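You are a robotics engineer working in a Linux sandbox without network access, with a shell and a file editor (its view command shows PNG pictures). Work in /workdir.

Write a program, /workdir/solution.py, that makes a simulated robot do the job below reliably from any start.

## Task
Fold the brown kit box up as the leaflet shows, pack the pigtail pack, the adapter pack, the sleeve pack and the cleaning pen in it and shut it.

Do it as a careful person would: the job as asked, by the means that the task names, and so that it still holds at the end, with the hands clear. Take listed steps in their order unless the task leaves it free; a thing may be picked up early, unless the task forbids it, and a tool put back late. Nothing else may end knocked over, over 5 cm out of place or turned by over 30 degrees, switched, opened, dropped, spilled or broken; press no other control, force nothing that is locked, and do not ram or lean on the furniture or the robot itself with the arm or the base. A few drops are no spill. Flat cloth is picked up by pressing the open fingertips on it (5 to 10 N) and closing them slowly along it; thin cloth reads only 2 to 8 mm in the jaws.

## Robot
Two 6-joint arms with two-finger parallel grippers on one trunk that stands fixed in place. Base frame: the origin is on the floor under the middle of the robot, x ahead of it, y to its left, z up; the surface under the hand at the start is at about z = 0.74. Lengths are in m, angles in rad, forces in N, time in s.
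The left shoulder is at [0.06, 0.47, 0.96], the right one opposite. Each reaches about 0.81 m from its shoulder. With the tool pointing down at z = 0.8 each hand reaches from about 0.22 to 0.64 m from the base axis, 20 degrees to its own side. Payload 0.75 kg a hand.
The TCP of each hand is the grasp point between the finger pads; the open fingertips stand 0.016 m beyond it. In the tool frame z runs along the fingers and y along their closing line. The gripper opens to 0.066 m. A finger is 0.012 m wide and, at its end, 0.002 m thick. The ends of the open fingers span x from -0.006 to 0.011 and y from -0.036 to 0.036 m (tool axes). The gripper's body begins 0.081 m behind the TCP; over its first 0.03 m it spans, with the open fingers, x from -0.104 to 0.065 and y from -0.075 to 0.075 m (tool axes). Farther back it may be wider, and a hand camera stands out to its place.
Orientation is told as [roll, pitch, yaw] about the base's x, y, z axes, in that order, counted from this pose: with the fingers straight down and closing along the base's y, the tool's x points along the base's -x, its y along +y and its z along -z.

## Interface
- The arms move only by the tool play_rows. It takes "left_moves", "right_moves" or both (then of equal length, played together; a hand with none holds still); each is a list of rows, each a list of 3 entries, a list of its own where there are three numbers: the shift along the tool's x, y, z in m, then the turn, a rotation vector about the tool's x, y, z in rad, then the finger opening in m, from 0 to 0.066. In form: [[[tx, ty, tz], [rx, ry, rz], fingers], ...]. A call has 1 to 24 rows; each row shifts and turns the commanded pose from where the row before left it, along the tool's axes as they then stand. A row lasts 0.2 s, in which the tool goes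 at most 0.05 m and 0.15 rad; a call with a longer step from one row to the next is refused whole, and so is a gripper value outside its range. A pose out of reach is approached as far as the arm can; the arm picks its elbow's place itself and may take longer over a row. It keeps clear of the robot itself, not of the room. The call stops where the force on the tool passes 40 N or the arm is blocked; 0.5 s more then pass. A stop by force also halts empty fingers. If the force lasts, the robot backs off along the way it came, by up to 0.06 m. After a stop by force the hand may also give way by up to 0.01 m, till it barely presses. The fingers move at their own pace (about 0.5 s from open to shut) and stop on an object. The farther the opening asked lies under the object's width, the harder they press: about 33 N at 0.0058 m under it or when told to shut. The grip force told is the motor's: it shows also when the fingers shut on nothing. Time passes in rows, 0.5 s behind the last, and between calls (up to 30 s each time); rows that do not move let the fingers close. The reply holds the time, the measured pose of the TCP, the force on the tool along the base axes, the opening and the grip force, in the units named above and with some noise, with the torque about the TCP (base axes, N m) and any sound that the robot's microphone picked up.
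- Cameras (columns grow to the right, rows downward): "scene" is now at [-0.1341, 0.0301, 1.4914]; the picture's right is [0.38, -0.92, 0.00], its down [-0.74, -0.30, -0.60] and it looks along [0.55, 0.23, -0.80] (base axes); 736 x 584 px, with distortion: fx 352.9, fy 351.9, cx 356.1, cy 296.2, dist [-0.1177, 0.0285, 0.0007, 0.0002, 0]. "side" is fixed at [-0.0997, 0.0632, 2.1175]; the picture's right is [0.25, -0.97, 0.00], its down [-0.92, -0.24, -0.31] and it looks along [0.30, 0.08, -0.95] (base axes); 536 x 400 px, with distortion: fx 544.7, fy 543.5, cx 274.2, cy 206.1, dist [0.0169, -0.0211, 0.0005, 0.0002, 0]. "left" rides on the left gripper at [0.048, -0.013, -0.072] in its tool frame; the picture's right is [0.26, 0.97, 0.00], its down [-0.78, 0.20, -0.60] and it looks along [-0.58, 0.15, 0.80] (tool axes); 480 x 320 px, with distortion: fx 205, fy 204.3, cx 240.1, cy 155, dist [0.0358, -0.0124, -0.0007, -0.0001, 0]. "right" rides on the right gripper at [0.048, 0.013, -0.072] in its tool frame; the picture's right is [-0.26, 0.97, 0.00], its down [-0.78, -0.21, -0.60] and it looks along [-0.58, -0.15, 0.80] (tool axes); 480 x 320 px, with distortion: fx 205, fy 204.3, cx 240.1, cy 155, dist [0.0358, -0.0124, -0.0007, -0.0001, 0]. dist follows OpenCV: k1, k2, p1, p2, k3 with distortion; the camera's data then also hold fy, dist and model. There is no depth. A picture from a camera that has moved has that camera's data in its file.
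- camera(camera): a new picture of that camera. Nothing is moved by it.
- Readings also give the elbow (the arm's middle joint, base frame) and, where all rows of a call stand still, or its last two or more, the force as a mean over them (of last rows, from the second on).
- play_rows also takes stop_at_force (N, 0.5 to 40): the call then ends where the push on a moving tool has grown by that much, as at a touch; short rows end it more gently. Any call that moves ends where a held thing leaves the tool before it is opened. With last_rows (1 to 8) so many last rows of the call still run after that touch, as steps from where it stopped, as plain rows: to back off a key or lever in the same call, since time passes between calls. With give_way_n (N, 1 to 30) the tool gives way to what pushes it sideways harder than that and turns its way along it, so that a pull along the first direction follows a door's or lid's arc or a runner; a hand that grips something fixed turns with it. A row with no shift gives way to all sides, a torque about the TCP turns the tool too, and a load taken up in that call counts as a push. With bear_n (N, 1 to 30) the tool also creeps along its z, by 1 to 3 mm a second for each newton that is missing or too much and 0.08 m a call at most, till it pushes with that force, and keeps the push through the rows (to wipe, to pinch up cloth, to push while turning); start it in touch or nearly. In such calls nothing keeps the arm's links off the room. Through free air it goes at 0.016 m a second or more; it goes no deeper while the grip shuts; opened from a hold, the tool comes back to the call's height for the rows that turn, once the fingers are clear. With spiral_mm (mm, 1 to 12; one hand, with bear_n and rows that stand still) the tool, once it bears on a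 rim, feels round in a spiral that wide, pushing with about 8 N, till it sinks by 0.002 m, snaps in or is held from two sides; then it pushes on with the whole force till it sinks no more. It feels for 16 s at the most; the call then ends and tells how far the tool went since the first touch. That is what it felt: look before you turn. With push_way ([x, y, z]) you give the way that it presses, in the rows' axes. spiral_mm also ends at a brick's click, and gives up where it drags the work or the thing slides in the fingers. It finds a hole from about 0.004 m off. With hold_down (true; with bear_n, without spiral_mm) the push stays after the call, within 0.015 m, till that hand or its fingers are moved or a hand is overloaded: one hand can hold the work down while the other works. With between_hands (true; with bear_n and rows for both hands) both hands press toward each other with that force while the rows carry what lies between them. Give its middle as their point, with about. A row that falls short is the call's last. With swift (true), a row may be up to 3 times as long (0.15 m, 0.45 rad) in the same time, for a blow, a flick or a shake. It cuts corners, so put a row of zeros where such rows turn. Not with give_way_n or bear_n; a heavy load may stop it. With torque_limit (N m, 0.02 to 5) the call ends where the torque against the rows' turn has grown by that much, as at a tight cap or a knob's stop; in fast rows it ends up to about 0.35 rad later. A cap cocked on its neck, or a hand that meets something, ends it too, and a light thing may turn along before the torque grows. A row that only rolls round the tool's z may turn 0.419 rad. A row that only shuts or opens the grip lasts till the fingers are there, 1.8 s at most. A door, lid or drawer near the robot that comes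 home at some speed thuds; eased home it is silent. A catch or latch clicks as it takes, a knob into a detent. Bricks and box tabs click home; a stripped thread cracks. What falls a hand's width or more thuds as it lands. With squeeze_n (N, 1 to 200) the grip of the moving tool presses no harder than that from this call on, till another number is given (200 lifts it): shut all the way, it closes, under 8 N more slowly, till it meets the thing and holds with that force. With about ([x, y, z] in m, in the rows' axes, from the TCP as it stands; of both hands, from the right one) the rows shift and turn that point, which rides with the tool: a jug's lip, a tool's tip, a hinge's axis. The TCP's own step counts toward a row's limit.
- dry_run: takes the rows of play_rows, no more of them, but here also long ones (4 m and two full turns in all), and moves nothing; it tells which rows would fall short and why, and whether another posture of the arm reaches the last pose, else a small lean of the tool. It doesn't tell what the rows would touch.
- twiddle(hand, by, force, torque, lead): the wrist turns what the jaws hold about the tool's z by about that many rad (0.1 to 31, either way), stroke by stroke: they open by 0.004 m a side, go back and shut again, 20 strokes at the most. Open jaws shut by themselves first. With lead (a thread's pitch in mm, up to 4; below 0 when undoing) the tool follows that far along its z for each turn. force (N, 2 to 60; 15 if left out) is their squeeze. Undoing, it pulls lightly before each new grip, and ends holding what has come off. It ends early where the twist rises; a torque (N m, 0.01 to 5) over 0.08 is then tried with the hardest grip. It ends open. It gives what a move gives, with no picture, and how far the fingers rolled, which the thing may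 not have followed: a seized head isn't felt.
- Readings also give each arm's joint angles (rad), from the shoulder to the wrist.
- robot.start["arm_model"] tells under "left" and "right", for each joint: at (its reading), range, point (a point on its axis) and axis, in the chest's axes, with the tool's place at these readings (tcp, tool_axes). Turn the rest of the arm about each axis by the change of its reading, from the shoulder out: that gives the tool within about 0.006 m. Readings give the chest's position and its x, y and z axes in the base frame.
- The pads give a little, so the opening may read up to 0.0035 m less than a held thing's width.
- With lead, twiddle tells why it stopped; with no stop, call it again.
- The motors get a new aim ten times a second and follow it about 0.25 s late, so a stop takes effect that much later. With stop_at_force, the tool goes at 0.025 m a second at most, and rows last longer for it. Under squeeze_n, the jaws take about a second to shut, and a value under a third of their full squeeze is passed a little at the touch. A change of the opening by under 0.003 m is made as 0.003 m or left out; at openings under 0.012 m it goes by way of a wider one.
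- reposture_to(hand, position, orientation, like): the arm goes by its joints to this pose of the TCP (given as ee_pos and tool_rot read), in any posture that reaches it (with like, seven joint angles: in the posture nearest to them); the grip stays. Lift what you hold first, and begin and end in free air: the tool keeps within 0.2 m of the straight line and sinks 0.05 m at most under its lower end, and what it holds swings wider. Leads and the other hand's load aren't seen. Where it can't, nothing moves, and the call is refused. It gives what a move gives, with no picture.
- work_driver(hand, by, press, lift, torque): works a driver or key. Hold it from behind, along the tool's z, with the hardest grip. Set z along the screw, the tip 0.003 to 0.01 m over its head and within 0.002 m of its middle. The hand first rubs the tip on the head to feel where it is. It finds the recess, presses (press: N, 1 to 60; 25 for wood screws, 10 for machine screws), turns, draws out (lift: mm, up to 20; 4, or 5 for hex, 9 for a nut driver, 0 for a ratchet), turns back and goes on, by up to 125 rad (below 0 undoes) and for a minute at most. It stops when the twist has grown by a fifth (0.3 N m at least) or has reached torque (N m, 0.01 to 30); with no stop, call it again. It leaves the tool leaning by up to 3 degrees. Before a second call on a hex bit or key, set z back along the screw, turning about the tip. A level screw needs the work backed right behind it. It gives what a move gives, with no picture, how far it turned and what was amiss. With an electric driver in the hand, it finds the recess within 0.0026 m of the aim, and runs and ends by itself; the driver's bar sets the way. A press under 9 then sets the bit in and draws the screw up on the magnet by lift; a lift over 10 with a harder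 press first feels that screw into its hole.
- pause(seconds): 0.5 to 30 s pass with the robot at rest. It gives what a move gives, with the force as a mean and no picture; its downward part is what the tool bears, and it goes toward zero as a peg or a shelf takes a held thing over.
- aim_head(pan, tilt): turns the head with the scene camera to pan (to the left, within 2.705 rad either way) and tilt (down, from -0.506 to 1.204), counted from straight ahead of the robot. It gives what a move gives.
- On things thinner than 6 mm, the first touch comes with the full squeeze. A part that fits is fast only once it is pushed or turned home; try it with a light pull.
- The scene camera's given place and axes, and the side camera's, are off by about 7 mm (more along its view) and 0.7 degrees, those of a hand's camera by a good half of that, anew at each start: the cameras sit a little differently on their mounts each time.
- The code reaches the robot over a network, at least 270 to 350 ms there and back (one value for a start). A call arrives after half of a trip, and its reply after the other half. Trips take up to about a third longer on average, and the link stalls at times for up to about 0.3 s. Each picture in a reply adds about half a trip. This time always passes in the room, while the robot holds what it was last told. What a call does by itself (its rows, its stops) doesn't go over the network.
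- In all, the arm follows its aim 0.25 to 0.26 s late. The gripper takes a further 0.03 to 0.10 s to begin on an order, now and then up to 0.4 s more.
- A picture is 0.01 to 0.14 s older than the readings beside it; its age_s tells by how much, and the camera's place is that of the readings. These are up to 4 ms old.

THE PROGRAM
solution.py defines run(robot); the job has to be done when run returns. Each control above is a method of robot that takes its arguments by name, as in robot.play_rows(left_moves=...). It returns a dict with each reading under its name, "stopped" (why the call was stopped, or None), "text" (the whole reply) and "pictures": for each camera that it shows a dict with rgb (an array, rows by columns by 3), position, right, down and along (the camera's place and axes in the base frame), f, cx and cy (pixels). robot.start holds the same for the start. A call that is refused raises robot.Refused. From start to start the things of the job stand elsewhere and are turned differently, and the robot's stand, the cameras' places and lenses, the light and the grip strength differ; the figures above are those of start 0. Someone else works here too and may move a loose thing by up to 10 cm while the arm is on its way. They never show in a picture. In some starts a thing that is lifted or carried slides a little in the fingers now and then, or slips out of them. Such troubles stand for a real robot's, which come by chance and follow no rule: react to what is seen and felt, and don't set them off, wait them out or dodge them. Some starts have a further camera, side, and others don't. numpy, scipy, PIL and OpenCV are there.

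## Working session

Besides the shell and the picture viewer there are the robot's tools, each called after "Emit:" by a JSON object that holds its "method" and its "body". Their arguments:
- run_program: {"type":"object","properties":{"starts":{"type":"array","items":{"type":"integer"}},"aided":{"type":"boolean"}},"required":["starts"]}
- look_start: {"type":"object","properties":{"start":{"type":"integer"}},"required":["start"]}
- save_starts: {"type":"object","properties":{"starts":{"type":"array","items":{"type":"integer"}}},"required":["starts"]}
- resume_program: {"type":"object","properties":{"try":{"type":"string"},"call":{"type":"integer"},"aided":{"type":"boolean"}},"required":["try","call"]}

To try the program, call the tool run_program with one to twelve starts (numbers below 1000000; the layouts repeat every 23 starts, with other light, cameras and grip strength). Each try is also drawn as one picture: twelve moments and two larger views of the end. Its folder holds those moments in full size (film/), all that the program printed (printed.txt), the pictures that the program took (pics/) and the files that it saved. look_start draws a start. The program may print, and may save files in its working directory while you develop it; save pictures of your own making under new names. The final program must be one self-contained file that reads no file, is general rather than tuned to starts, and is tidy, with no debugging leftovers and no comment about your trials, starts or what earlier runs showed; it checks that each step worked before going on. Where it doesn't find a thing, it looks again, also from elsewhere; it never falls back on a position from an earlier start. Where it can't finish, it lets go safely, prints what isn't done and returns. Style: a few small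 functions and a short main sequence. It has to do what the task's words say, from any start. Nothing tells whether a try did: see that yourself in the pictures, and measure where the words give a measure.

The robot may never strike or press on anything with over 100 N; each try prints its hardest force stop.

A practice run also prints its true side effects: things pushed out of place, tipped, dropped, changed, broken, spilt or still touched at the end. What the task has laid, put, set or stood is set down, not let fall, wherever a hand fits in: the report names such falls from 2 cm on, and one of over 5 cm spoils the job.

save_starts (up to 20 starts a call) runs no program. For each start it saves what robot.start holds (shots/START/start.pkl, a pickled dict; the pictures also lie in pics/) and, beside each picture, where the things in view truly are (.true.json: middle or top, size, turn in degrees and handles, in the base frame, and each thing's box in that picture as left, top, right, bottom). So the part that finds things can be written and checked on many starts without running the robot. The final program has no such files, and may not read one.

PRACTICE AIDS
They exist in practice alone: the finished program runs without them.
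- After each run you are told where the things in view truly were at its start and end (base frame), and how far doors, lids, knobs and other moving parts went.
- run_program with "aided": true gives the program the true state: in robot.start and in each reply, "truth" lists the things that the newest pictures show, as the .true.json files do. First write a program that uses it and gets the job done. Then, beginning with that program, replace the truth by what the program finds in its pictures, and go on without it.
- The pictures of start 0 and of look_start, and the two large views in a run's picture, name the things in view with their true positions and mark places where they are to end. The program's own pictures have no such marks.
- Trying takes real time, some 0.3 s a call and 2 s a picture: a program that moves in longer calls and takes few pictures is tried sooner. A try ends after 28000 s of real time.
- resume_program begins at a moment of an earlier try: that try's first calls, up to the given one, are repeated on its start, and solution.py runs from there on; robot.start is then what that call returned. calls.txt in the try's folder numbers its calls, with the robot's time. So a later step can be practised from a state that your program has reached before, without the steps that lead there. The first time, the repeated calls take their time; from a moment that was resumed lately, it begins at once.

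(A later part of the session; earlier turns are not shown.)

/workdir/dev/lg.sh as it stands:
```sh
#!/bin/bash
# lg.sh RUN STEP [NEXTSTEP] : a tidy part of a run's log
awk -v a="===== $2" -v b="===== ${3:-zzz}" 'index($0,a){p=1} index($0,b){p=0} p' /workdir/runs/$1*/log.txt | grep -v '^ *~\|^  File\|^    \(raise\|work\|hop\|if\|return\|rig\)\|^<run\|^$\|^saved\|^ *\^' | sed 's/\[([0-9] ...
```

```bash
cd /workdir; cat src/65_front.py
```

```text
# ---------------------------------------------------------------- the front wall

FLOOR = Hold("left", (0, 10, 6), tool(0, 30, -90))
WALL_TOP = Hold("right", (0, -87.5, 57), tool(0, 35, 90), 15)
TRAY = {"near side": 90, "far side": 90, "near front ear": 90, "far front ear": 90, "front wall": 90, "wall top": 90, "inner wall": 90}


def on_side(end, out=12):
    return spot(np.eye(4), (ENDS[end] * (91.5 + out), 30, 22), tool(90, 15, -90))


def on_inner_wall(box, dip, grip=58, gap=0):
    """The mark for the left hand's inner finger on the inner wall, when that hangs by some angle from the upright front wall."""
    r, force = np.interp(dip, (-45, 0, 45, 64), (32, 36, 39, 44)), 3.5 * (dip >= 0)
    x, z = -6.9 - r * cos(dip) - (1.5 + gap) * sin(dip), 54.5 - r * sin(dip) + (1.5 + gap) * cos(dip)
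    push = force * sin(dip), 0, -force * cos(dip) - 1
    return finger(crease_frame(box, "front wall", 45), tool(90), x, z, np.interp(dip, (0, 60), (-30, -22)), push, grip, -1)


def front_site(rig):
    front = [(rig.right, finger(crease_frame(np.eye(4), "wall top"), tool(90), x, 0, lean).pose, 0.056) for x, lean in ((70, 52), (-40, 52))]
    inside = [(rig.left, pose, OPEN) for pose in (*map(on_side, ENDS), on_inner_wall(np.eye(4), 64, 44).pose)]
    return Site(0.36, 0.19, [FLOOR.on(rig), at_edge(rig.right, "wall top", 57, 90), *front, *inside])


def lift_inner_wall(rig):
    """Lift the inner wall till it stays ajar; the three panels in a row give way, so it takes a firm push."""
    for push in (7, 10, 12):
        bring(rig, front_site(rig), FLOOR, None if "wall top" in rig.folds else FRONT_END, 0.012)
        lift(rig, rig.right, "wall top", 57, tool(90), angle=48, push=push)
        rig.go(rig.right, finger(crease_frame(rig.box, "wall top"), tool(90), 80, 25, 52))
        locate(rig, {"wall top": 10}, {"wall top": 35})
        if rig.folds["wall top"] > 7:
            return
    raise Failed("the inner wall does not stay lifted")


def bend_root(rig):
    """Reach under the lifted inner wall and push its root over."""
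    right = rig.right
    mark = partial(finger, crease_frame(rig.box, "wall top", -15), tool(90), lean=52)

    def at_root(a, force):
        radius = np.interp(a, (30, 115), (18, 23))
        return mark(radius * cos(a), radius * sin(a), push=(-force * sin(a), 0, force * cos(a)))

    work(rig, right, [mark(66, 4), mark(40, 4), mark(22, 7)], 8)
    snap(rig, 'under gf %.1f' % right.grip_force, right, mark.args[0])
    work(rig, right, [at_root(a, 9) for a in range(30, 101, 10)], 4, wait=1)
    snap(rig, 'root gf %.1f' % right.grip_force, right, mark.args[0])
    work(rig, right, [at_root(100, 0), mark(15, 22), mark(60, 25)], 8)


def crease_wall_top(rig):
    """Lift the inner wall and push it over close to its root, so that the narrow wall top takes the fold."""
    left, right = rig.arms
    lift_inner_wall(rig)
    let_go(rig, left)
    rig.go(left, spot(rig.box, (20, -126, 16), tool(0, 42, -90)))
    press(rig, left, spot(rig.box, (20, -126, 5), tool(0, 42, -90)), 20)
    bend_root(rig)
    aside(rig, right)
    snap(rig, 'creased', left)
    locate(rig, *({"wall top": angle} for angle in (10, 35, 60)))
    require(rig.folds["wall top"] > 45, "the wall top is not creased")


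def pin(rig, x=1.5, z=47, grip=13, push=(0, 0, 0)):
    """The mark for the right hand with one finger outside the upright front wall and the other over its top."""
    return finger(crease_frame(rig.box, "front wall", -15), tool(90), x, z, 58, push, grip)


def front_angle(rig):
    """Look how far the front wall stands up."""
    locate(rig, *({"front wall": angle} for angle in {0, 22, 48, rig.folds.get("front wall", 0)}))
    return rig.folds["front wall"]


def raise_front(rig):
    """Push the front wall upright, open the fingers over its top and pin that in their V."""
    right = rig.right

    def mark(x, z, a=0):
        return finger(crease_frame(rig.box, "front wall", -15), tool(90), x, z, 50 + a / 11, (-a / 20, 0, 0), max(0, a - 56))

    if front_angle(rig) < 8:
        lift(rig, right, "front wall", 56, tool(90), -15, lean=30, clear=36)
    hop(rig, right, mark(95, 22).pose, 0, 100)
    require(front_angle(rig) >= 8, "the front wall does not stay lifted")
    arc = [mark(42 * cos(a) + 1.5 * sin(a), 1.5 + 42 * sin(a) - 1.5 * cos(a), a) for a in range(10, 91, 10)]
    work(rig, right, [mark(64, 4)] + arc, 8, wait=1)
    rig.folds["front wall"] = sprung_back(90)
    snap(rig, 'raised', right)
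    work(rig, right, [pin(rig, 1.5, 44, 22, (-3, 0, 0)), pin(rig, push=(-2, 0, -9))], 5, wait=1)
    snap(rig, 'pinned gf %.1f' % right.grip_force, right)
    require(right.width < 0.02 and right.grip_force > 1.5, "the front wall is not pinned")


def pinch_side(rig, end):
    """Stand a side upright between the fingers, so that its ear drops behind the front wall."""
    left = rig.left
    turned = frame(tool(handy(left, rig.box @ on_side(end))) @ tool())
    hop(rig, left, rig.box @ on_side(end) @ turned, OPEN)
    work(rig, left, [Mark(rig.box @ on_side(end, 0) @ turned, grip=0)], 4, wait=3)
    require(0.001 < left.width < 0.006, f"the {end} side is not between the fingers")
    set_grip(rig, left, 30)
    snap(rig, 'side', rig.right)


def roll_in(rig):
    """Roll the inner wall over the ears with one finger, which sets out near its root, as it may still stand steeply."""
    left = rig.left
    for steep in (-45, -60, -75):
        hop(rig, left, on_inner_wall(rig.box, steep, gap=6).pose, 0.058, 130)
        arc = [on_inner_wall(rig.box, dip) for dip in range(steep + 15, 46, 15)] + [on_inner_wall(rig.box, 64, 44)]
        rolled = rig.move({left: arc}, 0.006)
        snap(rig, '64', left, crease_frame(rig.box, "front wall", 45))
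        if rolled and (left.pose - left.goal)[2, 3] < 0.02:
            return rig.folds.update({"wall top": 40, "inner wall": 60})
    raise Failed("the inner wall does not roll in")


def grip_lower(rig):
    """Take the double wall anew, near the floor, where a squeeze brings the tabs all the way to their slots."""
    left, pose = rig.left, rig.left.pose
    lower = frame(position=Z * min(0, TABLE + 0.02 - fingertips(pose)[2])) @ pose
    work(rig, left, [Mark(pose, grip=0.024), Mark(lower, -2 * Z)], 3, wait=1)
    snap(rig, 'lower', left)


def squeeze_wall(rig):
    """Squeeze the double wall shut; where its tabs stick on the floor, lifting it a little frees them."""
    left, pose = rig.left, rig.left.pose
    for up in (-2, 4, 8):
        work(rig, left, [Mark(pose, up * Z, 0.01)], 3, wait=3)
        debug('   squeezed', up, left.width, left.grip_force)
        if left.width < 0.021:
            break
    work(rig, left, [Mark(pose, -3 * Z)], 3)
    require(left.width < 0.021, "the inner wall does not go in")
    work(rig, left, [Mark(left.pose, -4 * Z, left.width)], 3, wait=1)
    rig.box = rig.box @ frame(position=Y * (place(np.linalg.solve(rig.box, left.pose), Z * TIP)[1] + 0.0905))
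    snap(rig, 'eased gf %.1f' % left.grip_force, left)


def click_in(rig):
    """Hold the double wall shut with the left hand and press its top with the right, till the tabs click into the floor."""
    right = rig.right
    for tries, force in enumerate((20, 24, 24, 27)):
        work(rig, right, [pin(rig), pin(rig, 7, 43, 33)], 5)
        if tries:
            grip_lower(rig)
        squeeze_wall(rig)
        work(rig, right, [pin(rig, z=44, grip=22, push=(-3, 0, 0)), pin(rig, push=(-3, 0, -force))], 5, wait=2)
        snap(rig, 'pressed', right)
        if "click" in rig.heard:
            break


def check_front(rig):
    locate(rig, {"front wall": 90}, {"front wall": 50}, {"front wall": 20})
    require(rig.folds["front wall"] > 75, "the front wall does not stay up")
    rig.folds.update(TRAY)


def lock_front(rig):
    """Raise the front wall, roll the inner wall in and press its tabs into the floor. Sliding the tray on by it tries the lock."""
    if front_angle(rig) <= 75:
        settle(rig, front_site(rig), FLOOR, Hold("right", (0, 0, 6), tool(0, 15, 90)), 0.012)
        raise_front(rig)
        for end in ENDS:
            pinch_side(rig, end)
        roll_in(rig)
        click_in(rig)
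        withdraw(rig)
        snap(rig, 'rolled', rig.left)
    rig.folds.update(TRAY)
    check_front(rig)
    place_tray(rig)
    snap(rig, 'slid', rig.left)
    check_front(rig)
```

```bash
cd /workdir; for s in 464 395 223 236 216 203 221; do echo == $s; W=170 dev/lg.sh 132_start$s crease lock_front | grep -v "^station\|lag\|pressed" | tail -9; done
```

```text
== 464
located [ 0.373 -0.01 ] 23.2 {}  [0.372 -0.015 22] FW=0 WT=-0 IW=0
 836 seated gf 7.9 shift 0.0 [0.372 -0.015 23] IW=0 WT=-0 FW=0 [58  0 -2] [0 0 2] F [18 -6  4] w58.3 
 840 lifted gf 1.8 [0.372 -0.015 23] IW=62 WT=18 FW=-0 [16  2 51] [-40  -1  57] F [3 2 0] w56.4 
 843 set [0.372 -0.015 23] IW=29 WT=4 FW=-0 [68  1 13] [13  1 18] F [0 1 2] w55.8 
located [ 0.373 -0.011] 23.6 {'wall top': 26}  [0.372 -0.015 23] IW=29 WT=4 FW=-0
 860 under gf 0.1 [0.369 -0.012 23] FW=-0 IW=29 WT=4 [20 -2  6] [-14  -2  50] F [ 1  9 -6] w55.8 
 864 root gf 0.0 [0.370 -0.011 22] FW=-0 IW=111 WT=21 [-18  -8  25] [-52  -9  69] F [13  1  7] w55.8 
 872 creased [0.370 -0.011 22] FW=-0 WT=9 IW=60 [  19 -120    2] F [ 3 -7 24] w0.0 
located [ 0.37  -0.006] 22.8 {'wall top': 67}  [0.370 -0.011 22] FW=-0 WT=9 IW=60
== 395
located [ 0.374 -0.009] 24.0 {}  [0.375 -0.013 23] FW=0 WT=-0 IW=0
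 872 seated gf 7.9 shift 0.0 [0.375 -0.013 24] IW=0 WT=-0 FW=0 [57  0 -2] [-2  0  2] F [ 19 -12   4] w59.2 
 876 lifted gf 2.8 [0.375 -0.013 24] IW=17 WT=53 FW=-0 [23  1 51] [-33  -1  56] F [ 6 -4  4] w57.0 
 879 set [0.375 -0.013 24] IW=3 WT=24 FW=-0 [69  1 11] [13  2 16] F [0 1 2] w55.8 
located [ 0.375 -0.009] 24.3 {'wall top': 30}  [0.375 -0.013 24] IW=3 WT=24 FW=-0
 896 under gf 0.4 [0.374 -0.011 23] FW=-0 IW=4 WT=24 [22  0  7] [-13   0  50] F [ 1  7 -5] w55.8 
 900 root gf 0.1 [0.374 -0.010 23] FW=-0 IW=11 WT=113 RFe=70 [-19  -7  26] [-53  -8  70] F [11  3  5] w55.5 
 908 creased [0.374 -0.010 23] FW=-0 WT=62 IW=5 RFe=67 [  18 -121    3] F [ 2 -4 27] w0.0 
located [ 0.372 -0.005] 23.8 {'wall top': 65}  [0.374 -0.010 23] FW=-0 WT=62 IW=5
== 223
 654 seated gf 9.9 shift -4.6 [0.361 0.204 4] IW=1 WT=1 FW=0 [53 -3 -1] [-7 -3  5] F [12  5 -3] w59.4 
   STOP 656.3 stopped in row 3 (left hand): the force on the tool passed its limit at 40 N
 662 lifted gf 2.2 [0.361 0.208 4] IW=44 WT=17 FW=7 [18 -7 49] [-39  -9  56] F [17 -7  2] w57.0 
 665 set [0.361 0.208 4] IW=20 WT=4 FW=-0 [64 -3 13] [ 8 -3 18] F [-1  1  3] w56.4 
located [0.362 0.206] 4.0 {'wall top': 21}  [0.361 0.208 4] IW=20 WT=4 FW=-0
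 681 under gf 0.7 [0.361 0.207 4] FW=-0 IW=24 WT=7 [23  1  8] [-12   1  53] F [ 7 -5  3] w56.4 
 686 root gf 1.0 [0.363 0.208 4] FW=-0 IW=38 WT=87 LFe=67 RFe=67 [-17 -17  29] [-50 -18  75] F [20 -6 12] w56.7 
 694 creased [0.363 0.209 3] FW=-0 WT=46 IW=21 RFe=62 LFe=59 [  21 -125    3] F [-2  1 27] w0.0 
located [0.364 0.207] 3.2 {'wall top': 67}  [0.363 0.209 3] FW=-0 WT=46 IW=21
== 236
located [0.373 0.197] -1.6 {}  [0.378 0.193 -3] FW=0 WT=1 IW=1
 713 seated gf 10.6 shift -5.2 [0.378 0.195 -2] IW=1 WT=1 FW=0 [52 -1  0] [-7 -1  6] F [11  4 -1] w59.2 
 717 lifted gf 1.7 [0.378 0.196 -2] IW=35 WT=15 FW=14 [18 -9 46] [-38 -10  53] F [18 -7  2] w56.5 
 721 set [0.378 0.196 -2] IW=15 WT=2 FW=-0 [67 -1 11] [12 -2 16] F [1 0 2] w56.0 
located [0.373 0.199] -1.2 {'wall top': 14}  [0.377 0.195 -2] IW=15 WT=2 FW=-0
 738 under gf 0.7 [0.379 0.194 -2] FW=-0 IW=21 WT=7 [25  3  5] [-10   3  50] F [ 4 -3  3] w56.2 
 743 root gf 0.8 [0.379 0.194 -2] FW=-0 IW=28 WT=98 LFe=69 RFe=69 [-12 -12  25] [-46 -13  69] F [14 -4  7] w56.3 
 751 creased [0.379 0.194 -2] FW=-0 WT=52 IW=16 RFe=63 LFe=61 [  21 -126    4] F [-3  3 29] w0.0 
located [0.374 0.198] -1.0 {'wall top': 68}  [0.379 0.194 -2] FW=-0 WT=52 IW=16
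== 216
located [0.373 0.196] 0.5 {}  [0.364 0.197 0] IW=6 WT=7 FW=0
 679 seated gf 11.9 shift -4.7 [0.365 0.198 0] IW=8 WT=7 FW=-0 [53 -2  2] [-7 -2  9] F [23 -2  4] w60.8 
 682 lifted gf 1.3 [0.365 0.199 0] IW=19 WT=24 FW=26 [ 10 -22  46] [-46 -24  54] F [ 19 -10   0] w56.5 
 686 set [0.365 0.198 1] IW=8 WT=10 FW=9 [66 -4 12] [10 -5 18] F [ 1 -1  2] w56.2 
located [0.375 0.198] 1.2 {'wall top': 20}  [0.365 0.198 1] IW=8 WT=9 FW=6
 702 under gf 1.0 [0.365 0.197 0] FW=0 IW=13 WT=16 [24  3  8] [-10   3  53] F [ 8 -6  3] w56.2 
 706 root gf 1.5 [0.365 0.197 0] FW=0 IW=17 WT=107 LFe=69 RFe=69 [-16 -21  28] [-50 -22  73] F [17 -6  6] w56.5 
 715 creased [0.365 0.197 0] FW=0 WT=58 IW=9 RFe=63 LFe=60 [  21 -127    4] F [-4  3 27] w0.0 
located [0.373 0.197] 0.7 {'wall top': 65}  [0.365 0.197 0] FW=0 WT=58 IW=9
== 203
   STOP 682.2 stopped in row 12 (left hand): the force on the tool passed its limit at 40 N
 687 seated gf 8.9 shift -5.8 [0.374 0.206 1] IW=0 WT=0 FW=0 [52  2 -2] [-8  1  5] F [30 -8  9] w60.2 
 691 lifted gf 2.8 [0.373 0.211 1] IW=14 WT=40 FW=7 [22 -3 46] [-35  -4  53] F [18 -8  2] w57.1 
 694 set [0.371 0.208 1] IW=1 WT=17 FW=0 [64 -2 12] [ 8 -3 17] F [-3  2  3] w56.1 
located [0.375 0.204] 1.2 {'wall top': 8}  [0.371 0.207 1] IW=0 WT=15 FW=0
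 711 under gf 0.5 [0.371 0.207 1] FW=-0 IW=4 WT=23 [23  2  5] [-12   2  50] F [ 8 -6  4] w56.4 
 716 root gf 1.9 [0.372 0.207 1] FW=-0 IW=4 WT=116 LFe=66 RFe=66 [-15 -18  25] [-50 -19  70] F [23 -9 12] w57.0 
 724 creased [0.372 0.208 0] FW=-0 WT=63 IW=1 RFe=64 LFe=61 [  21 -127    3] F [-1  0 29] w0.0 
located [0.376 0.205] 0.6 {'wall top': 63}  [0.372 0.208 0] FW=-0 WT=63 IW=1
== 221
   STOP 621.1 stopped in row 12 (left hand): the force on the tool passed its limit at 40 N
 625 seated gf 7.1 shift -7.6 [0.356 0.204 -1] IW=-0 WT=-0 FW=0 [49 -2 -1] [-9 -2  6] F [ 5  6 -6] w58.4 
 629 lifted gf 2.5 [0.356 0.209 -1] IW=37 WT=20 FW=4 [19 -1 49] [-37  -2  57] F [18 -6  2] w56.8 
 633 set [0.356 0.209 -1] IW=14 WT=4 FW=0 [66 -1 14] [10 -1 19] F [ 2 -1  2] w56.0 
located [0.363 0.208] -0.5 {'wall top': 11}  [0.356 0.209 -1] IW=14 WT=4 FW=0
 650 under gf 1.0 [0.356 0.209 -1] FW=-0 IW=20 WT=10 [24  3 10] [-11   3  54] F [ 7 -4  3] w56.2 
 654 root gf 0.0 [0.356 0.209 -1] FW=-0 IW=31 WT=95 LFe=69 RFe=69 [-17 -19  29] [-50 -20  74] F [12 -3  5] w56.2 
 662 creased [0.356 0.209 -1] FW=-0 WT=50 IW=16 RFe=64 LFe=62 [  20 -123    3] F [-2  0 28] w0.0 
located [0.363 0.208] -0.6 {'wall top': 64}  [0.356 0.209 -1] FW=-0 WT=50 IW=16
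```

```bash
cd /workdir; cat src/59_moves.py; cat src/20_arm.py
```

```text
# ---------------------------------------------------------------- moves about the box (lengths in mm, angles in degrees)

def spot(base, point, rotation, side=0.0):
    """The tool pose with the fingertips, or a point aside of them, at a point of a frame."""
    return base @ tip_at(np.divide(point, 1000), rotation, side / 1000)


def pushing(pose, base, force, grip=None):
    return Mark(pose, base[:3, :3] @ force, grip)


def raised(pose, height):
    """The pose straight above, with the fingertips at least so high over the table."""
    return frame(pose[:3, :3], pose[:3, 3] + Z * max(0, TABLE + height / 1000 - place(pose, Z * TIP)[2]))


def handy(arm, *poses):
    """The spin, none or half a turn, with which the wrist does not roll to its end in some poses."""
    turned = [arm.posture(pose @ frame(turn(Z * np.pi))) for pose in poses]
    return 180 * any(q is not None and abs(q[5]) < 0.29 for q in turned)


def work(rig, arm, marks, step, **options):
    """Take one hand through marks, by so many mm a row."""
    if not rig.move({arm: marks}, step / 1000, **options):
        raise Failed(f"the {arm.name} hand was stopped: {rig.reply['stopped'] or 'out of reach'}")


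def set_grip(rig, arm, opening, squeeze=200):
    arm.grip = min(opening / 1000, OPEN)
    rig.move({arm: [Mark(arm.goal, arm.push)]}, wait=2 if squeeze == 200 else 8, squeeze_n=squeeze)


def let_go(rig, arm):
    """Ease off what a hand presses on."""
    if arm.push.any():
        work(rig, arm, [arm.goal, frame(position=0.01 * Z) @ arm.goal], 5)


def hop(rig, arm, pose, grip, height=85):
    """Go up, over and down to a pose."""
    let_go(rig, arm)
    rig.go(arm, raised(arm.goal, height))
    rig.go(arm, raised(pose, height), grip=grip)
    work(rig, arm, [pose], 16)
    arm.learn()


def backed(pose, distance):
    return pose @ frame(position=-distance * Z)


def release(rig, arm, grip):
    """Stop pushing, open the fingers and draw them back."""
    if arm.push.any():
        work(rig, arm, [arm.goal], 5)
    set_grip(rig, arm, 1000 * grip)
    rig.go(arm, backed(arm.goal, 0.025), raised(backed(arm.goal, 0.025), 90), step=0.02)


def aside(rig, arm):
    """Take a hand out of the way."""
    let_go(rig, arm)
    if np.linalg.norm(between(arm.goal, parked(arm))) > 0.05:
        rig.go(arm, raised(arm.goal, 110), parked(arm))


def withdraw(rig):
    """Let go and take both hands away, last the one that holds the box down."""
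    for arm in sorted(rig.arms, key=lambda arm: -arm.push[2]):
        with suppress(Failed, rig.robot.Refused):
            if arm.goal[2, 3] < TABLE + 0.12:
                release(rig, arm, arm.width + 0.02 * (arm.width > 0.001))
        with suppress(Failed, rig.robot.Refused):
            aside(rig, arm)


def other(rig, arm):
    return rig.left if arm is rig.right else rig.right


class Hold(NamedTuple):
    """Where and how a hand presses the box on the table with shut fingertips."""
    hand: str
    point: tuple
    rotation: np.ndarray
    force: float = 20

    def on(self, rig):
        return getattr(rig, self.hand), spot(np.eye(4), self.point, self.rotation), 0

    def pose(self, rig, box):
        """The tool's pose for a pose of the box, in another attitude where the hand has no room."""
        tip = place(box, np.divide(self.point, 1000))
        rotation = reaching(rig, getattr(rig, self.hand), [tip], box[:3, :3] @ self.rotation)
        if rotation is None:
            raise Failed(f"the {self.hand} hand does not reach the box")
        return tip_at(tip, rotation)


def press(rig, arm, pose, force):
    """Press down at a pose; the second half of the force is set by what the first half reads."""
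    work(rig, arm, [Mark(pose, arm.push), Mark(pose, -force / 2 * Z)], 4, wait=1)
    more = np.clip(force + 4 - arm.force[2], -4, force / 2 + 2)
    work(rig, arm, [Mark(pose, arm.push - more * Z)], 4)
    debug('   pressed', arm.name, force, round(more, 1), arm.force)


def hold(rig, how):
    """Press on the box, after a last look from just above whether it is still there."""
    arm = getattr(rig, how.hand)
    for _ in range(3):
        hop(rig, arm, frame(position=0.014 * Z) @ how.pose(rig, rig.box), 0, max(85, how.point[2] + 50))
        if locate(rig) < 0.015:
            return press(rig, arm, spot(rig.box, how.point, rig.box[:3, :3].T @ arm.goal[:3, :3]), how.force)
    raise Failed("the box does not stay in its place")


def brace(rig, arm, base, force=7):
    """Let a hand that presses on the card lean against a push that will come toward a crease."""
    work(rig, arm, [Mark(arm.goal, arm.push[2] * Z + force * base[:3, 0])], 4, wait=1)
    work(rig, arm, [Mark(arm.goal, arm.push + np.clip(0.7 * (arm.force[2] - 24), -4, 6) * Z)], 4)


def slide(rig, holds, target):
    """Draw the box to a pose with the hands that press on it. The soft arms lag, and catch up as they ease off."""
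    way, paths = between(rig.box, target), {}
    parts = np.linspace(0, 1, 2 + int((np.linalg.norm(way[3:]) + 0.25 * abs(way[2])) / 0.008))
    for how in holds:
        arm = getattr(rig, how.hand)
        tips = np.array([fingertips(rig.box @ nudge(way * part) @ np.linalg.solve(rig.box, arm.goal)) for part in parts])
        turning = between(arm.goal, how.pose(rig, target))[:3]
        poses = [tip_at(tip, arm.goal[:3, :3] @ turn(turning * part)) for tip, part in zip(tips, parts)]
        pushes = arm.push[2] * (Z - 0.2 * unit(np.gradient(tips, axis=0)))
        paths[arm] = [*map(Mark, poses, pushes), *(Mark(poses[-1], part * pushes[-1]) for part in np.linspace(1, 0.1, 10))]
    rig.move(paths, 0.012)
    for arm in paths:
        debug('   lag', arm.name, (1000 * (fingertips(arm.goal) - fingertips(arm.pose))).round(), target[:2, 3], np.degrees(yaw_of(target)).round())
        let_go(rig, arm)
    rig.box = target


def bring(rig, site, holder, helper=None, within=0.007):
    """Slide the box to a site and hold it there. It takes a second hand to turn it, or where it swings round behind one."""
    rig.site, rig.holder = site, holder
    for slides in range(5):
        hold(rig, holder)
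        target, unturned = station(rig, site, helper is not None), station(rig, site)
        off, apart = min(off_site(rig, site, helper is not None), off_site(rig, site)), between(unturned, target)
        askew = abs(apart[2]) > np.radians(4)
        if slides == 4 or off <= within and not askew:
            return require(off < 0.02, "the box could not be slid")
        if helper and (askew or np.linalg.norm(apart[3:]) > 0.02 or slides and off > 0.015):
            hold(rig, helper)
            slide(rig, [holder, helper], target)
            aside(rig, getattr(rig, helper.hand))
        else:
            aside(rig, other(rig, getattr(rig, holder.hand)))
            slide(rig, [holder], unturned)


# ---------------------------------------------------------------- arms

JOINTS = [0, 1, 3, 4, 5, 6]
SLACK = np.array([2.9, 11.3, 7.3, 2.5, 3.5, 2]) * 1e-3  # how far each joint trails its command
STIFFNESS = np.array([43, 265, 227, 78, 37, 10.4])  # N m per rad
FIRM = 12  # beyond this downward push, in N, a change of the push takes up no more slack
PLATFORM = (0.175, 0.85)  # the x and z within which the robot's own platform lies


def hand_points(poses, grip):
    """The outermost points of the fingers, the gripper's body and the wrist at tool poses."""
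    hand = np.array([(x, s * y, z) for s in (-1, 1) for x, y, z in (
        (0, grip / 2 + 0.002, TIP), (0, grip / 2 + 0.031, -0.033), (0.03, grip / 2 + 0.037, -0.06), (-0.03, grip / 2 + 0.037, -0.06),
        (0, 0.08, -0.08), (0.065, 0.03, -0.08), (-0.104, 0.03, -0.08), (0, 0.04, -0.2))])
    return hand @ np.swapaxes(poses[..., :3, :3], -1, -2) + poses[..., None, :3, 3]


def stop_row(reply):
    """How many rows of a stopped call were played to their end."""
    found = re.search(r"row (\d+)", reply["stopped"])
    return int(found.group(1)) - 1 if found else 0


class Mark(NamedTuple):
    """A true tool pose, the force that the fingertips are to put on things there, and the opening."""
    pose: np.ndarray
    push: np.ndarray = np.zeros(3)
    grip: float = None

    def toward(self, other, part):
        step = between(self.pose, other.pose)
        grip = None if other.grip is None else self.grip + (other.grip - self.grip) * part
        return Mark(self.pose @ nudge(step * part), self.push + (other.push - self.push) * part, grip)


class Arm:
    """One arm's kinematics, with the errors of its readings and what it was last told."""

    def __init__(self, name, reading):
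        model = reading["arm_model"][name]
        chest = np.array(reading["chest position"])
        self.name = name
        self.axes = unit(np.array(model["axis"])[JOINTS])
        self.points = np.array(model["point"])[JOINTS] + chest
        self.rest = np.array(model["at"])[JOINTS]
        self.limits = np.array(model["range"])[JOINTS]
        self.home = frame(turn(turn_of(np.transpose(model["tool_axes"]))), model["tcp"] + chest)
        self.offset, self.bias = np.zeros((2, 6))
        self.grip = OPEN
        self.read(reading)
        self.mount = np.linalg.solve(self.read_pose, camera_pose(reading["pictures"][name]))
        self.restart()

    def chain(self, q):
        """The tool's pose, the joints' axes and a point on each."""
        pose, axes, points = np.eye(4), [], []
        for axis, point, angle in zip(self.axes, self.points, q - self.rest):
            axes.append(pose[:3, :3] @ axis)
            points.append(place(pose, point))
            pose = pose @ hinge(axis, point, angle)
        return pose @ self.home, np.array(axes), np.array(points)

    def solve(self, pose, q):
        """The joint angles near q for a tool pose, or None."""
        for _ in range(40):
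            now, axes, points = self.chain(q)
            miss = np.r_[turn_of(pose[:3, :3] @ now[:3, :3].T), pose[:3, 3] - now[:3, 3]]
            if np.abs(miss).max() < 2e-5:
                return q
            jac = np.c_[axes, np.cross(axes, now[:3, 3] - points)].T
            step = np.linalg.solve(jac.T @ jac + 1e-6 * np.eye(6), jac.T @ miss)
            q = q + step * min(1, 0.4 / np.abs(step).max())
        return None

    def read(self, reading):
        rotation = Rotation.from_euler("xyz", reading[self.name + "_tool_rot"]).as_matrix()
        self.read_pose = frame(rotation @ tool(), reading[self.name + "_ee_pos"])
        self.q = np.array(reading[self.name + "_joint angles"])[JOINTS]
        finer = self.solve(self.read_pose, self.q)
        if finer is not None and np.abs(finer - self.q).max() < 0.02:
            self.q = finer
        self.force = np.array(reading[self.name + "_force"])
        self.width, self.grip_force = reading[self.name + "_grip_width"], reading[self.name + "_grip_force"]

    def restart(self):
        """The commanded pose is the measured one: at the start and after a stop."""
        self.slack, self.bend, self.lead = np.zeros((3, 6))
        self.push, self.kept_off = np.zeros(3), 0
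        self.catch_up()

    def catch_up(self):
        """Reckon the commanded pose from the measured one."""
        self.command, self.aim = self.chain(self.q + self.lead)[0], self.q

    def learn(self):
        """At rest in free air, what the joints fall short by tells how much more to lead them."""
        if not self.kept_off:
            self.bias = self.bias + 0.3 * np.clip(self.aim - self.q, -0.025, 0.025)

    @property
    def pose(self):
        """Where the tool truly is."""
        return self.chain(self.q + self.offset)[0]

    @property
    def goal(self):
        """Where the tool is meant to be."""
        return self.chain(self.aim + self.offset)[0]

    def within_limits(self, q):
        return q is not None and np.all(np.abs(q - self.offset - self.limits.mean(1)) < np.ptp(self.limits, axis=1) / 2 - 0.04)

    def posture(self, pose):
        """The true joint angles for a tool pose with the wrist unflipped, or None."""
        for spin in (0, 2, -2):
            q = self.solve(pose, np.r_[self.rest[:3], 0, 1.2, spin])
            if q is not None:
                q[5] = (q[5] + np.pi) % (2 * np.pi) - np.pi
                if self.within_limits(q) and q[4] > 0.15:
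                    return q
        return None

    def at_ease(self, pose):
        """Whether a pose is reached with the wrist neither stretched out nor rolled to its end."""
        q = self.posture(pose)
        return q is not None and q[4] > 0.2 and abs(q[5]) < 2.7

    def plan(self, marks, step):
        """Joint readings, pushes and openings, row by row, on straight lines through marks."""
        last, q, path = Mark(self.goal, self.push, self.grip), self.aim + self.offset, []
        for mark in marks:
            mark = mark if isinstance(mark, Mark) else Mark(mark)
            mark = mark._replace(grip=last.grip if mark.grip is None else mark.grip)
            leg = self.straight(q, last, mark, step) or [(joints, mark.push, mark.grip) for joints in self.swing(q, mark.pose)]
            last, q = mark, leg[-1][0]
            path += [(joints - self.offset, push, grip) for joints, push, grip in leg]
        return path

    def straight(self, q, start, end, step):
        """The rows from one mark to the next, or None where the joints can't follow or the turn is wide."""
        turning, shift = np.linalg.norm(between(start.pose, end.pose).reshape(2, 3), axis=1)
        count, leg = 1 + int(max(shift / step, turning / min(0.12, 16 * step), np.linalg.norm(end.push - start.push) / 3.1)), []
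        for part in np.arange(1, count + 1) / count:
            now = start.toward(end, part)
            q = self.solve(now.pose, q)
            if turning > 1.5 or not self.within_limits(q):
                return None
            leg.append((q, now.push, now.grip))
        return leg

    def swing(self, q, pose):
        """Rows for a wide turn in free air: it goes by the joints, so that the wrist turns the right way round, and arches a little."""
        def arched(part):
            joints = q + part * (end - q)
            over = self.chain(joints)[0]
            over[2, 3] = max(over[2, 3], np.interp(part, (0, 1), heights) + 0.025 * np.sin(np.pi * part))
            higher = self.solve(over, joints)
            return higher if self.within_limits(higher) else joints

        end = self.posture(pose)
        heights = [self.chain(q)[0][2, 3], pose[2, 3]]
        if end is None or min(heights) < TABLE + 0.075:
            raise Failed(f"the {self.name} hand does not reach {pose[:3, 3].round(3)}")
        poses = [self.chain(arched(part))[0] for part in np.linspace(0, 1, 9)]
        steps = np.array([between(a, b) for a, b in zip(poses, poses[1:])])
        count = 1 + int(8 * np.linalg.norm(steps.reshape(-1, 2, 3) / [[0.13], [0.038]], axis=2).max())
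        return [arched(part) for part in np.arange(1, count + 1) / count]

    def row(self, q, push, grip):
        """The row that takes the joints to q, led by their slack, by the shoulder's sag and by what a push bends them."""
        pose, axes, points = self.chain(q)
        levers = np.cross(axes, place(pose, Z * TIP) - points)
        bend = levers @ push / STIFFNESS
        self.slack = np.clip(self.slack + (q - self.aim + (bend - self.bend) * (push[2] > -FIRM)) / 0.003, -1, 1)
        self.bend, self.push, self.grip = bend, push, grip
        self.lead = bend + self.slack * SLACK + self.bias
        reach = np.linalg.norm(place(pose, Z * -0.1)[:2] - points[1, :2])
        self.lead[1] += (reach - 0.37) * (0.03 * self.slack[1] - 0.047) - 0.003
        command = self.chain(q + self.lead)[0]
        nearest = min((x for x, _, z in hand_points(command, grip) if z < PLATFORM[1]), default=1)
        self.kept_off = max(0, min(PLATFORM[0] + 0.005 - nearest, pose[0, 3] - command[0, 3] + 0.01))
        command[0, 3] += self.kept_off
        step = between(self.command, command)
        step *= min(1, 0.049 / (np.linalg.norm(step[3:]) + 1e-9), 0.149 / (np.linalg.norm(step[:3]) + 1e-9))
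        self.command, self.aim = self.command @ nudge(step), q
        return [step[3:].tolist(), step[:3].tolist(), float(self.grip)]


class Rig:
    """The robot: its two arms, its cameras and what is known of the box."""

    def __init__(self, robot):
        self.robot = robot
        self.left, self.right = self.arms = [Arm(name, robot.start) for name in ("left", "right")]
        self.head_error = np.eye(4)
        self.box, self.folds = on_table(0.35, 0.15, 0), {"back wall": 0, "lid": 0}
        self.leaflet, self.edges, self.items, self.packed = None, None, {}, set()
        self.site = self.holder = None
        self.heard = ""

    def note(self, reply):
        self.reply = reply
        self.heard += reply["text"]
        for arm in self.arms:
            arm.read(reply)
        return reply

    def move(self, paths, step=0.035, wait=0, **options):
        """Take each arm through its poses. Tells whether the way was gone without a stop."""
        plans = {arm: arm.plan(marks, step) for arm, marks in paths.items()}
        count = max(map(len, plans.values())) + wait
        for first in range(0, count, 24):
            rows = {arm.name + "_moves": [arm.row(*plan[min(k, len(plan) - 1)]) for k in range(first, min(first + 24, count))]
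                    for arm, plan in plans.items()}
            reply = self.note(self.robot.play_rows(**rows, **options))
            log(self, rows, options)
            if reply["stopped"]:
                return self.resume({arm: plan[min(first + stop_row(reply), len(plan) - 1):] for arm, plan in plans.items()}, step, wait)
            if "out of reach" in reply["text"]:
                self.regain(plans)
                self.reply = reply
                return False
        return True

    def resume(self, rest, step, wait):
        """A stop slackens both arms, so a hand that held presses again. If the stop came from a press, the move goes on with a lighter one."""
        reply = self.reply
        eased = [arm for arm in self.arms if arm.name + " hand" in reply["stopped"] and arm.push[2] < (-FIRM if arm in rest else 0)]
        holding = {arm: [(arm.aim, arm.push, arm.grip)] for arm in self.arms if arm not in rest and arm.push.any()}
        for arm in self.arms:
            arm.restart()
        holding, rest = ({arm: [Mark(arm.chain(q + arm.offset)[0], push * (0.85 if arm in eased else 1), grip) for q, push, grip in plan]
                          for arm, plan in plans.items()} for plans in (holding, rest))
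        if holding:
            self.move(holding, 0.004)
        self.reply = reply
        return bool(eased) and self.move(rest, 1.5 * step, wait)

    def regain(self, moved):
        """After a row that fell short, only free air tells where the command is."""
        for arm in moved:
            arm.catch_up()
        if any(arm.push.any() for arm in moved):
            self.move({arm: [arm.goal, frame(position=0.05 * Z) @ arm.goal] for arm in moved}, 0.01, wait=2)
            self.regain(moved)

    def go(self, arm, *poses, grip=None, step=0.035, wait=0):
        """Move one arm through free air, where it shows if the robot has taken back the command after an overload."""
        arm.grip = arm.grip if grip is None else grip
        if not self.move({arm: poses}, step, wait):
            raise Failed(f"the {arm.name} hand was stopped on its way: {self.reply['stopped'] or 'out of reach'}")
        if np.linalg.norm((arm.pose - arm.goal)[:3, 3]) > 0.03:
            debug('   out of step', arm.name, (arm.pose - arm.goal)[:3, 3])
            arm.catch_up()

    def look(self, arm=None):
        """A picture from a hand, or from the head."""
        name = arm.name if arm else "scene"
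        reply = self.robot.camera(camera=name)
        picture, self.heard = reply["pictures"][name], self.heard + reply["text"]
        view = View(picture, arm.pose @ arm.mount if arm else camera_pose(picture) @ self.head_error, arm)
        log_look(self, reply, view)
        return view
```

```bash
cd /workdir; cat src/60_fold.py
```

```text
# ---------------------------------------------------------------- folding a panel that lies flat

def crease_frame(box, name, along=0):
    """The frame on the table under a flat panel's hinge, with x across the panel."""
    _, point, bearing, _ = PANELS[name]
    return box @ frame(turn(Z * np.radians(bearing)), np.r_[point, 0] / 1000) @ frame(position=Y * along / 1000)


def sprung_back(angle):
    """The angle that a crease keeps after it was bent to an angle."""
    return 0.57 * (angle - 11)


def finger(base, attitude, x, z, lean=5, push=(0, 0, 0), grip=56, outer=1):
    """The mark for the outer (or the inner) fingertip at a point of a crease's frame, leant from an attitude toward the hinge."""
    rotation = turn(Y * np.radians(lean)) @ attitude
    return pushing(spot(base, (x, 0, z), rotation, outer * grip / 2 * np.sign(rotation[0, 1])), base, push, grip / 1000)


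def at_edge(arm, name, width, spin, along=0, roll=0, lean=5):
    """What a site has to leave room for if a panel is to be lifted there."""
    return arm, finger(crease_frame(np.eye(4), name, along), tool(spin, roll, -spin), width + 8, 0, lean).pose, 0.056, 11


def stroke(rig, arm, base, attitude, lean, width, angle, force, push):
    """Bear on a panel's edge with one finger and carry it up without a halt. Tells whether the finger still feels it."""
    mark, outside = partial(finger, base, attitude, lean=lean), arm.goal
    seat = [mark(width, -0.5, push=(-part * force, 0, -3)) for part in (0, 1)]
    work(rig, arm, [Mark(frame(position=-0.0125 * Z) @ outside, -3 * Z), *seat], 4, wait=1)
    shift = np.clip(1000 * (place(arm.pose, Z * TIP) - place(arm.goal, Z * TIP)) @ base[:3, 0] + 1.5, -10, 0)
    snap(rig, 'seated gf %.1f shift %.1f' % (arm.grip_force, shift), arm, base, ())
    arc = np.linspace(0, angle, angle // 4)[1:]
    work(rig, arm, [mark(width * cos(a) + shift, width * sin(a), push=(-np.interp(a, (22, 36), (force, push)), 0, 0)) for a in arc], 8)
    kept = arm.grip_force > 0.6
    snap(rig, 'lifted gf %.1f' % arm.grip_force, arm, base, ())
    clear = frame(position=Z * (width * sin(angle) - 12) / 1000) @ outside
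    work(rig, arm, [mark(width * cos(angle) + shift, width * sin(angle)), clear, outside], 10)
    return kept


def lift(rig, arm, name, width, attitude, along=0, angle=44, lean=5, clear=9, push=6):
    """Lift a panel's edge so that its crease sets a little; the other hand holds the box down."""
    here = Site(*rig.box[:2, 3], rig.site.hands)
    for force in (10.7, 11, 12, 12, 14, 14):
        brace(rig, other(rig, arm), crease_frame(rig.box, name))
        locate(rig)
        base = crease_frame(rig.box, name, along)
        hop(rig, arm, finger(base, attitude, width + clear, 12, lean).pose, 0.056)
        if stroke(rig, arm, base, attitude, lean, width, angle, force, push):
            return snap(rig, 'set', arm, base)
        rig.go(arm, raised(arm.goal, 85))
        bring(rig, here, rig.holder, within=0.01)
    raise Failed(f"the {name} could not be lifted")


def push_over(rig, arm, base, width, attitude, angle, leans):
    """Get a finger under a lifted panel and push it round its hinge. Tells whether the finger felt it when about upright."""
    mark = partial(finger, base, attitude)

    def under(a, force=3):
        radius = width - min(0.3 * a, 11)
        x, z = radius * cos(a) + 1.5 * sin(a), 1.5 + radius * sin(a) - 1.5 * cos(a)
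        push = -force * sin(a) - np.interp(a, (30, 60), (6, 0)) * (force > 0), 0, force * cos(a) * (a > 10)
        return mark(x, max(z, 3), np.interp(a, (0, angle), leans), push)

    angles = np.linspace(0, angle, angle // 8)
    arc, upright = [under(a) for a in angles], np.sum(angles + leans[1] < 125)
    work(rig, arm, [mark(width + 10, 3, leans[0]), mark(width, 2, leans[0], (0, 0, -2))] + arc[:upright], 8, wait=1)
    felt = arm.grip_force > 0.35
    snap(rig, 'upright gf %.1f' % arm.grip_force, arm, base, ())
    if felt:
        work(rig, arm, arc[upright:] + [under(angle, 9)] * (angle > 160), 8, wait=1)
    snap(rig, 'folded gf %.1f' % arm.grip_force, arm, base)
    start = angle if felt else angles[upright - 1]
    work(rig, arm, [under(a, 0) for a in np.linspace(start, 0.5 * angle, 6)] + [mark(width * cos(0.5 * angle) + 22, width - 8, leans[0])], 12)
    return felt


def fold(rig, arm, name, width, spin, angle, along=(0, 0), roll=0, leans=(8, 8)):
    """Lift a flat panel at one place along its crease, and push it over at another."""
    def pushed():
        return push_over(rig, arm, crease_frame(rig.box, name, along[1]), width, tool(spin + half, roll, -spin), angle, leans)

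    ajar, half = name in rig.folds, handy(arm, finger(crease_frame(rig.box, name), tool(spin), width, 0).pose)
    if ajar:
        hop(rig, arm, finger(crease_frame(rig.box, name, along[1]), tool(spin + half), width + 10, 12).pose, 0.056)
    if not (ajar and pushed()):
        lift(rig, arm, name, width, tool(spin + half), along[0])
        rig.folds[name] = 20
        locate(rig)
        require(pushed(), f"the {name} slipped off the finger")
    rig.folds[name] = sprung_back(angle)
    aside(rig, arm)
    snap(rig, name, arm)


# ---------------------------------------------------------------- sides and ears

FRONT_END = Hold("right", (0, -178, 6), tool(-10, 38, 80), 16)
FLOOR_FRONT = Hold("right", (0, -72, 6), tool(-10, 38, 80))
FLOOR_BACK = Hold("left", (0, 72, 6), tool(-20, 38, -110))
BACK_WALL = Hold("left", (70, 120, 6), tool(0, 20, -90), 14)


def rear_hold(rig, site):
    """The left hand's hold behind the tray: on the lid, but nearer where the lid is or will be under the robot's platform."""
    boxes = rig.box, station(rig, site, True)
    free = [point for point in ((0, 230, 6), (55, 190, 6)) if all(place(box, np.divide(point, 1000))[0] > 0.25 for box in boxes)]
    return Hold("left", free[0] if free else (55, 125, 6), tool(0, 25, -90), 14)


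def settle(rig, site, holder, in_front, within=0.007):
    """Hold the box down at a site; from afar it is first brought there with one hand behind the tray and one in front."""
    locate(rig)
    way = between(rig.box, station(rig, site, True))
    if np.linalg.norm(way[3:]) > 0.05 or abs(way[2]) > np.radians(6):
        aside(rig, rig.right)
        bring(rig, site, rear_hold(rig, site), in_front)
        aside(rig, rig.left)
    bring(rig, site, holder, within=within)


def side_site(rig, end):
    """Where a side is raised: by the left hand, or else by the right where only that has room."""
    s, x = ENDS[end], 0.372 - 0.027 * ENDS[end]
    usual = Site(x, 0.195, [at_edge(rig.left, end + " side", 53, 90 * s, 20 * s), FLOOR_FRONT.on(rig)])
    swapped = Site(x, 0.195, [at_edge(rig.right, end + " side", 68, -90 * s, -20 * s), FLOOR_BACK.on(rig)])
    return max(usual, swapped, key=lambda site: min(site.room(rig, station(rig, site, True)), 0))


def place_blank(rig):
    bring(rig, side_site(rig, "far"), FRONT_END, BACK_WALL)


def raise_side(rig, end):
    site = side_site(rig, end)
    arm = site.hands[0][0]
    s, holds = (ENDS[end], (FLOOR_FRONT, rear_hold(rig, site))) if arm is rig.left else (-ENDS[end], (FLOOR_BACK, FRONT_END))
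    aside(rig, arm)
    bring(rig, site, *holds)
    fold(rig, arm, end + " side", 53.2, 90 * s, 140, (-20 * s, 20 * s))


def fold_ear(rig, arm, sx, sy, angle):
    """Sweep an ear round with one finger, then squeeze it toward its side so that it stays in."""
    def behind(a, upright, gap, grip, half=0):
        up, inward = np.array([sx * cos(upright), 0, sin(upright)]), np.array([-sx * sin(upright), 0, cos(upright)])
        way, back = cos(a) * sy * Y + sin(a) * inward, sin(a) * sy * Y - cos(a) * inward
        point = np.array([sx * 91.5, sy * 88.2, 1.5]) + 26 * up + 35 * way + gap * back
        return Mark(spot(rig.box, point, tool(sx * sy * min(a * 2 / 3, 90) + half, 5 * (sy < 0), -90), cos(half) * sy * grip / 2), grip=grip / 1000)

    half = handy(arm, *(behind(a, 72, 9, 40).pose for a in np.linspace(0, angle, 8)))
    hop(rig, arm, behind(0, 72, 33, 66, half).pose, OPEN)
    stages = np.array([(0, 72, 16, 66), (90, 72, 9, 62), (135, 78, 4, 40), (150, 86, 3, 26), (168, 90, 2, 13)])
    sweep = [behind(a, *(np.interp(a, stages[:, 0], s) for s in stages.T[1:]), half) for a in np.linspace(0, angle, angle // 11)]
    rig.move({arm: sweep}, 0.009, wait=1)
    snap(rig, 'ear', arm)
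    work(rig, arm, [sweep[-3], raised(sweep[-3].pose, 70)], 8)


def ear_is_in(rig, view, name):
    """Whether an ear is folded in: a far one then bares the table, and the top edge of a near one draws its line over the floor."""
    def pixels(x, ys, angle):
        points = np.array([(x, y, 1.5) for y in ys]) * (*np.sign(PANELS[name][1]), 1) / 1000
        return view.project(place(panel_poses(rig.box, {**rig.folds, name: angle})[name], points))

    def line(angle):
        edge = pixels(143, range(105, 128, 2), angle)
        across = np.arange(-2, 2.1, 0.5)[:, None] * unit(edge[-1] - edge[0])[::-1] * (1, -1)
        return np.median(np.ptp(np.log(sample(view.colour.sum(2), edge[:, None] + across) + 30), axis=1))

    debug('   ear', name, np.median(sample(card_map(view), pixels(120, range(120, 134), 0))).round(2), round(max(map(line, range(50, 106, 3))) - max(map(line, range(-6, 7, 3))), 2))
    if name.startswith("far"):
        return np.median(sample(card_map(view), pixels(120, range(120, 134), 0))) <= 0
    return max(map(line, range(50, 106, 3))) > max(map(line, range(-6, 7, 3))) - 0.1


def fold_ears(rig):
    ears = {f"{end} {part} ear": angle for part, angle in (("front", 122), ("back", 170)) for end in ENDS}
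    for name, angle in ears.items():
        sx, sy = np.sign(PANELS[name][1])
        site = Site(0.36, 0.195, [FRONT_END.on(rig), (rig.left, spot(np.eye(4), (131 * sx, 94 * sy, 15), tool(0, 5 * (sy < 0), -90)), OPEN)])
        if off_site(rig, site) > 0.02 or site.room(rig, rig.box) < 0.003 or rig.holder is not FRONT_END or not rig.right.push.any():
            aside(rig, rig.left)
            bring(rig, site, FRONT_END, rear_hold(rig, site))
        locate(rig)
        fold_ear(rig, rig.left, sx, sy, angle)
        rig.folds[name] = sprung_back(angle)
    withdraw(rig)
    snap(rig, 'ears', rig.left)
    locate(rig)
    view = rig.look()
    require(all(ear_is_in(rig, view, name) for name in ears), "an ear is not folded in")
```

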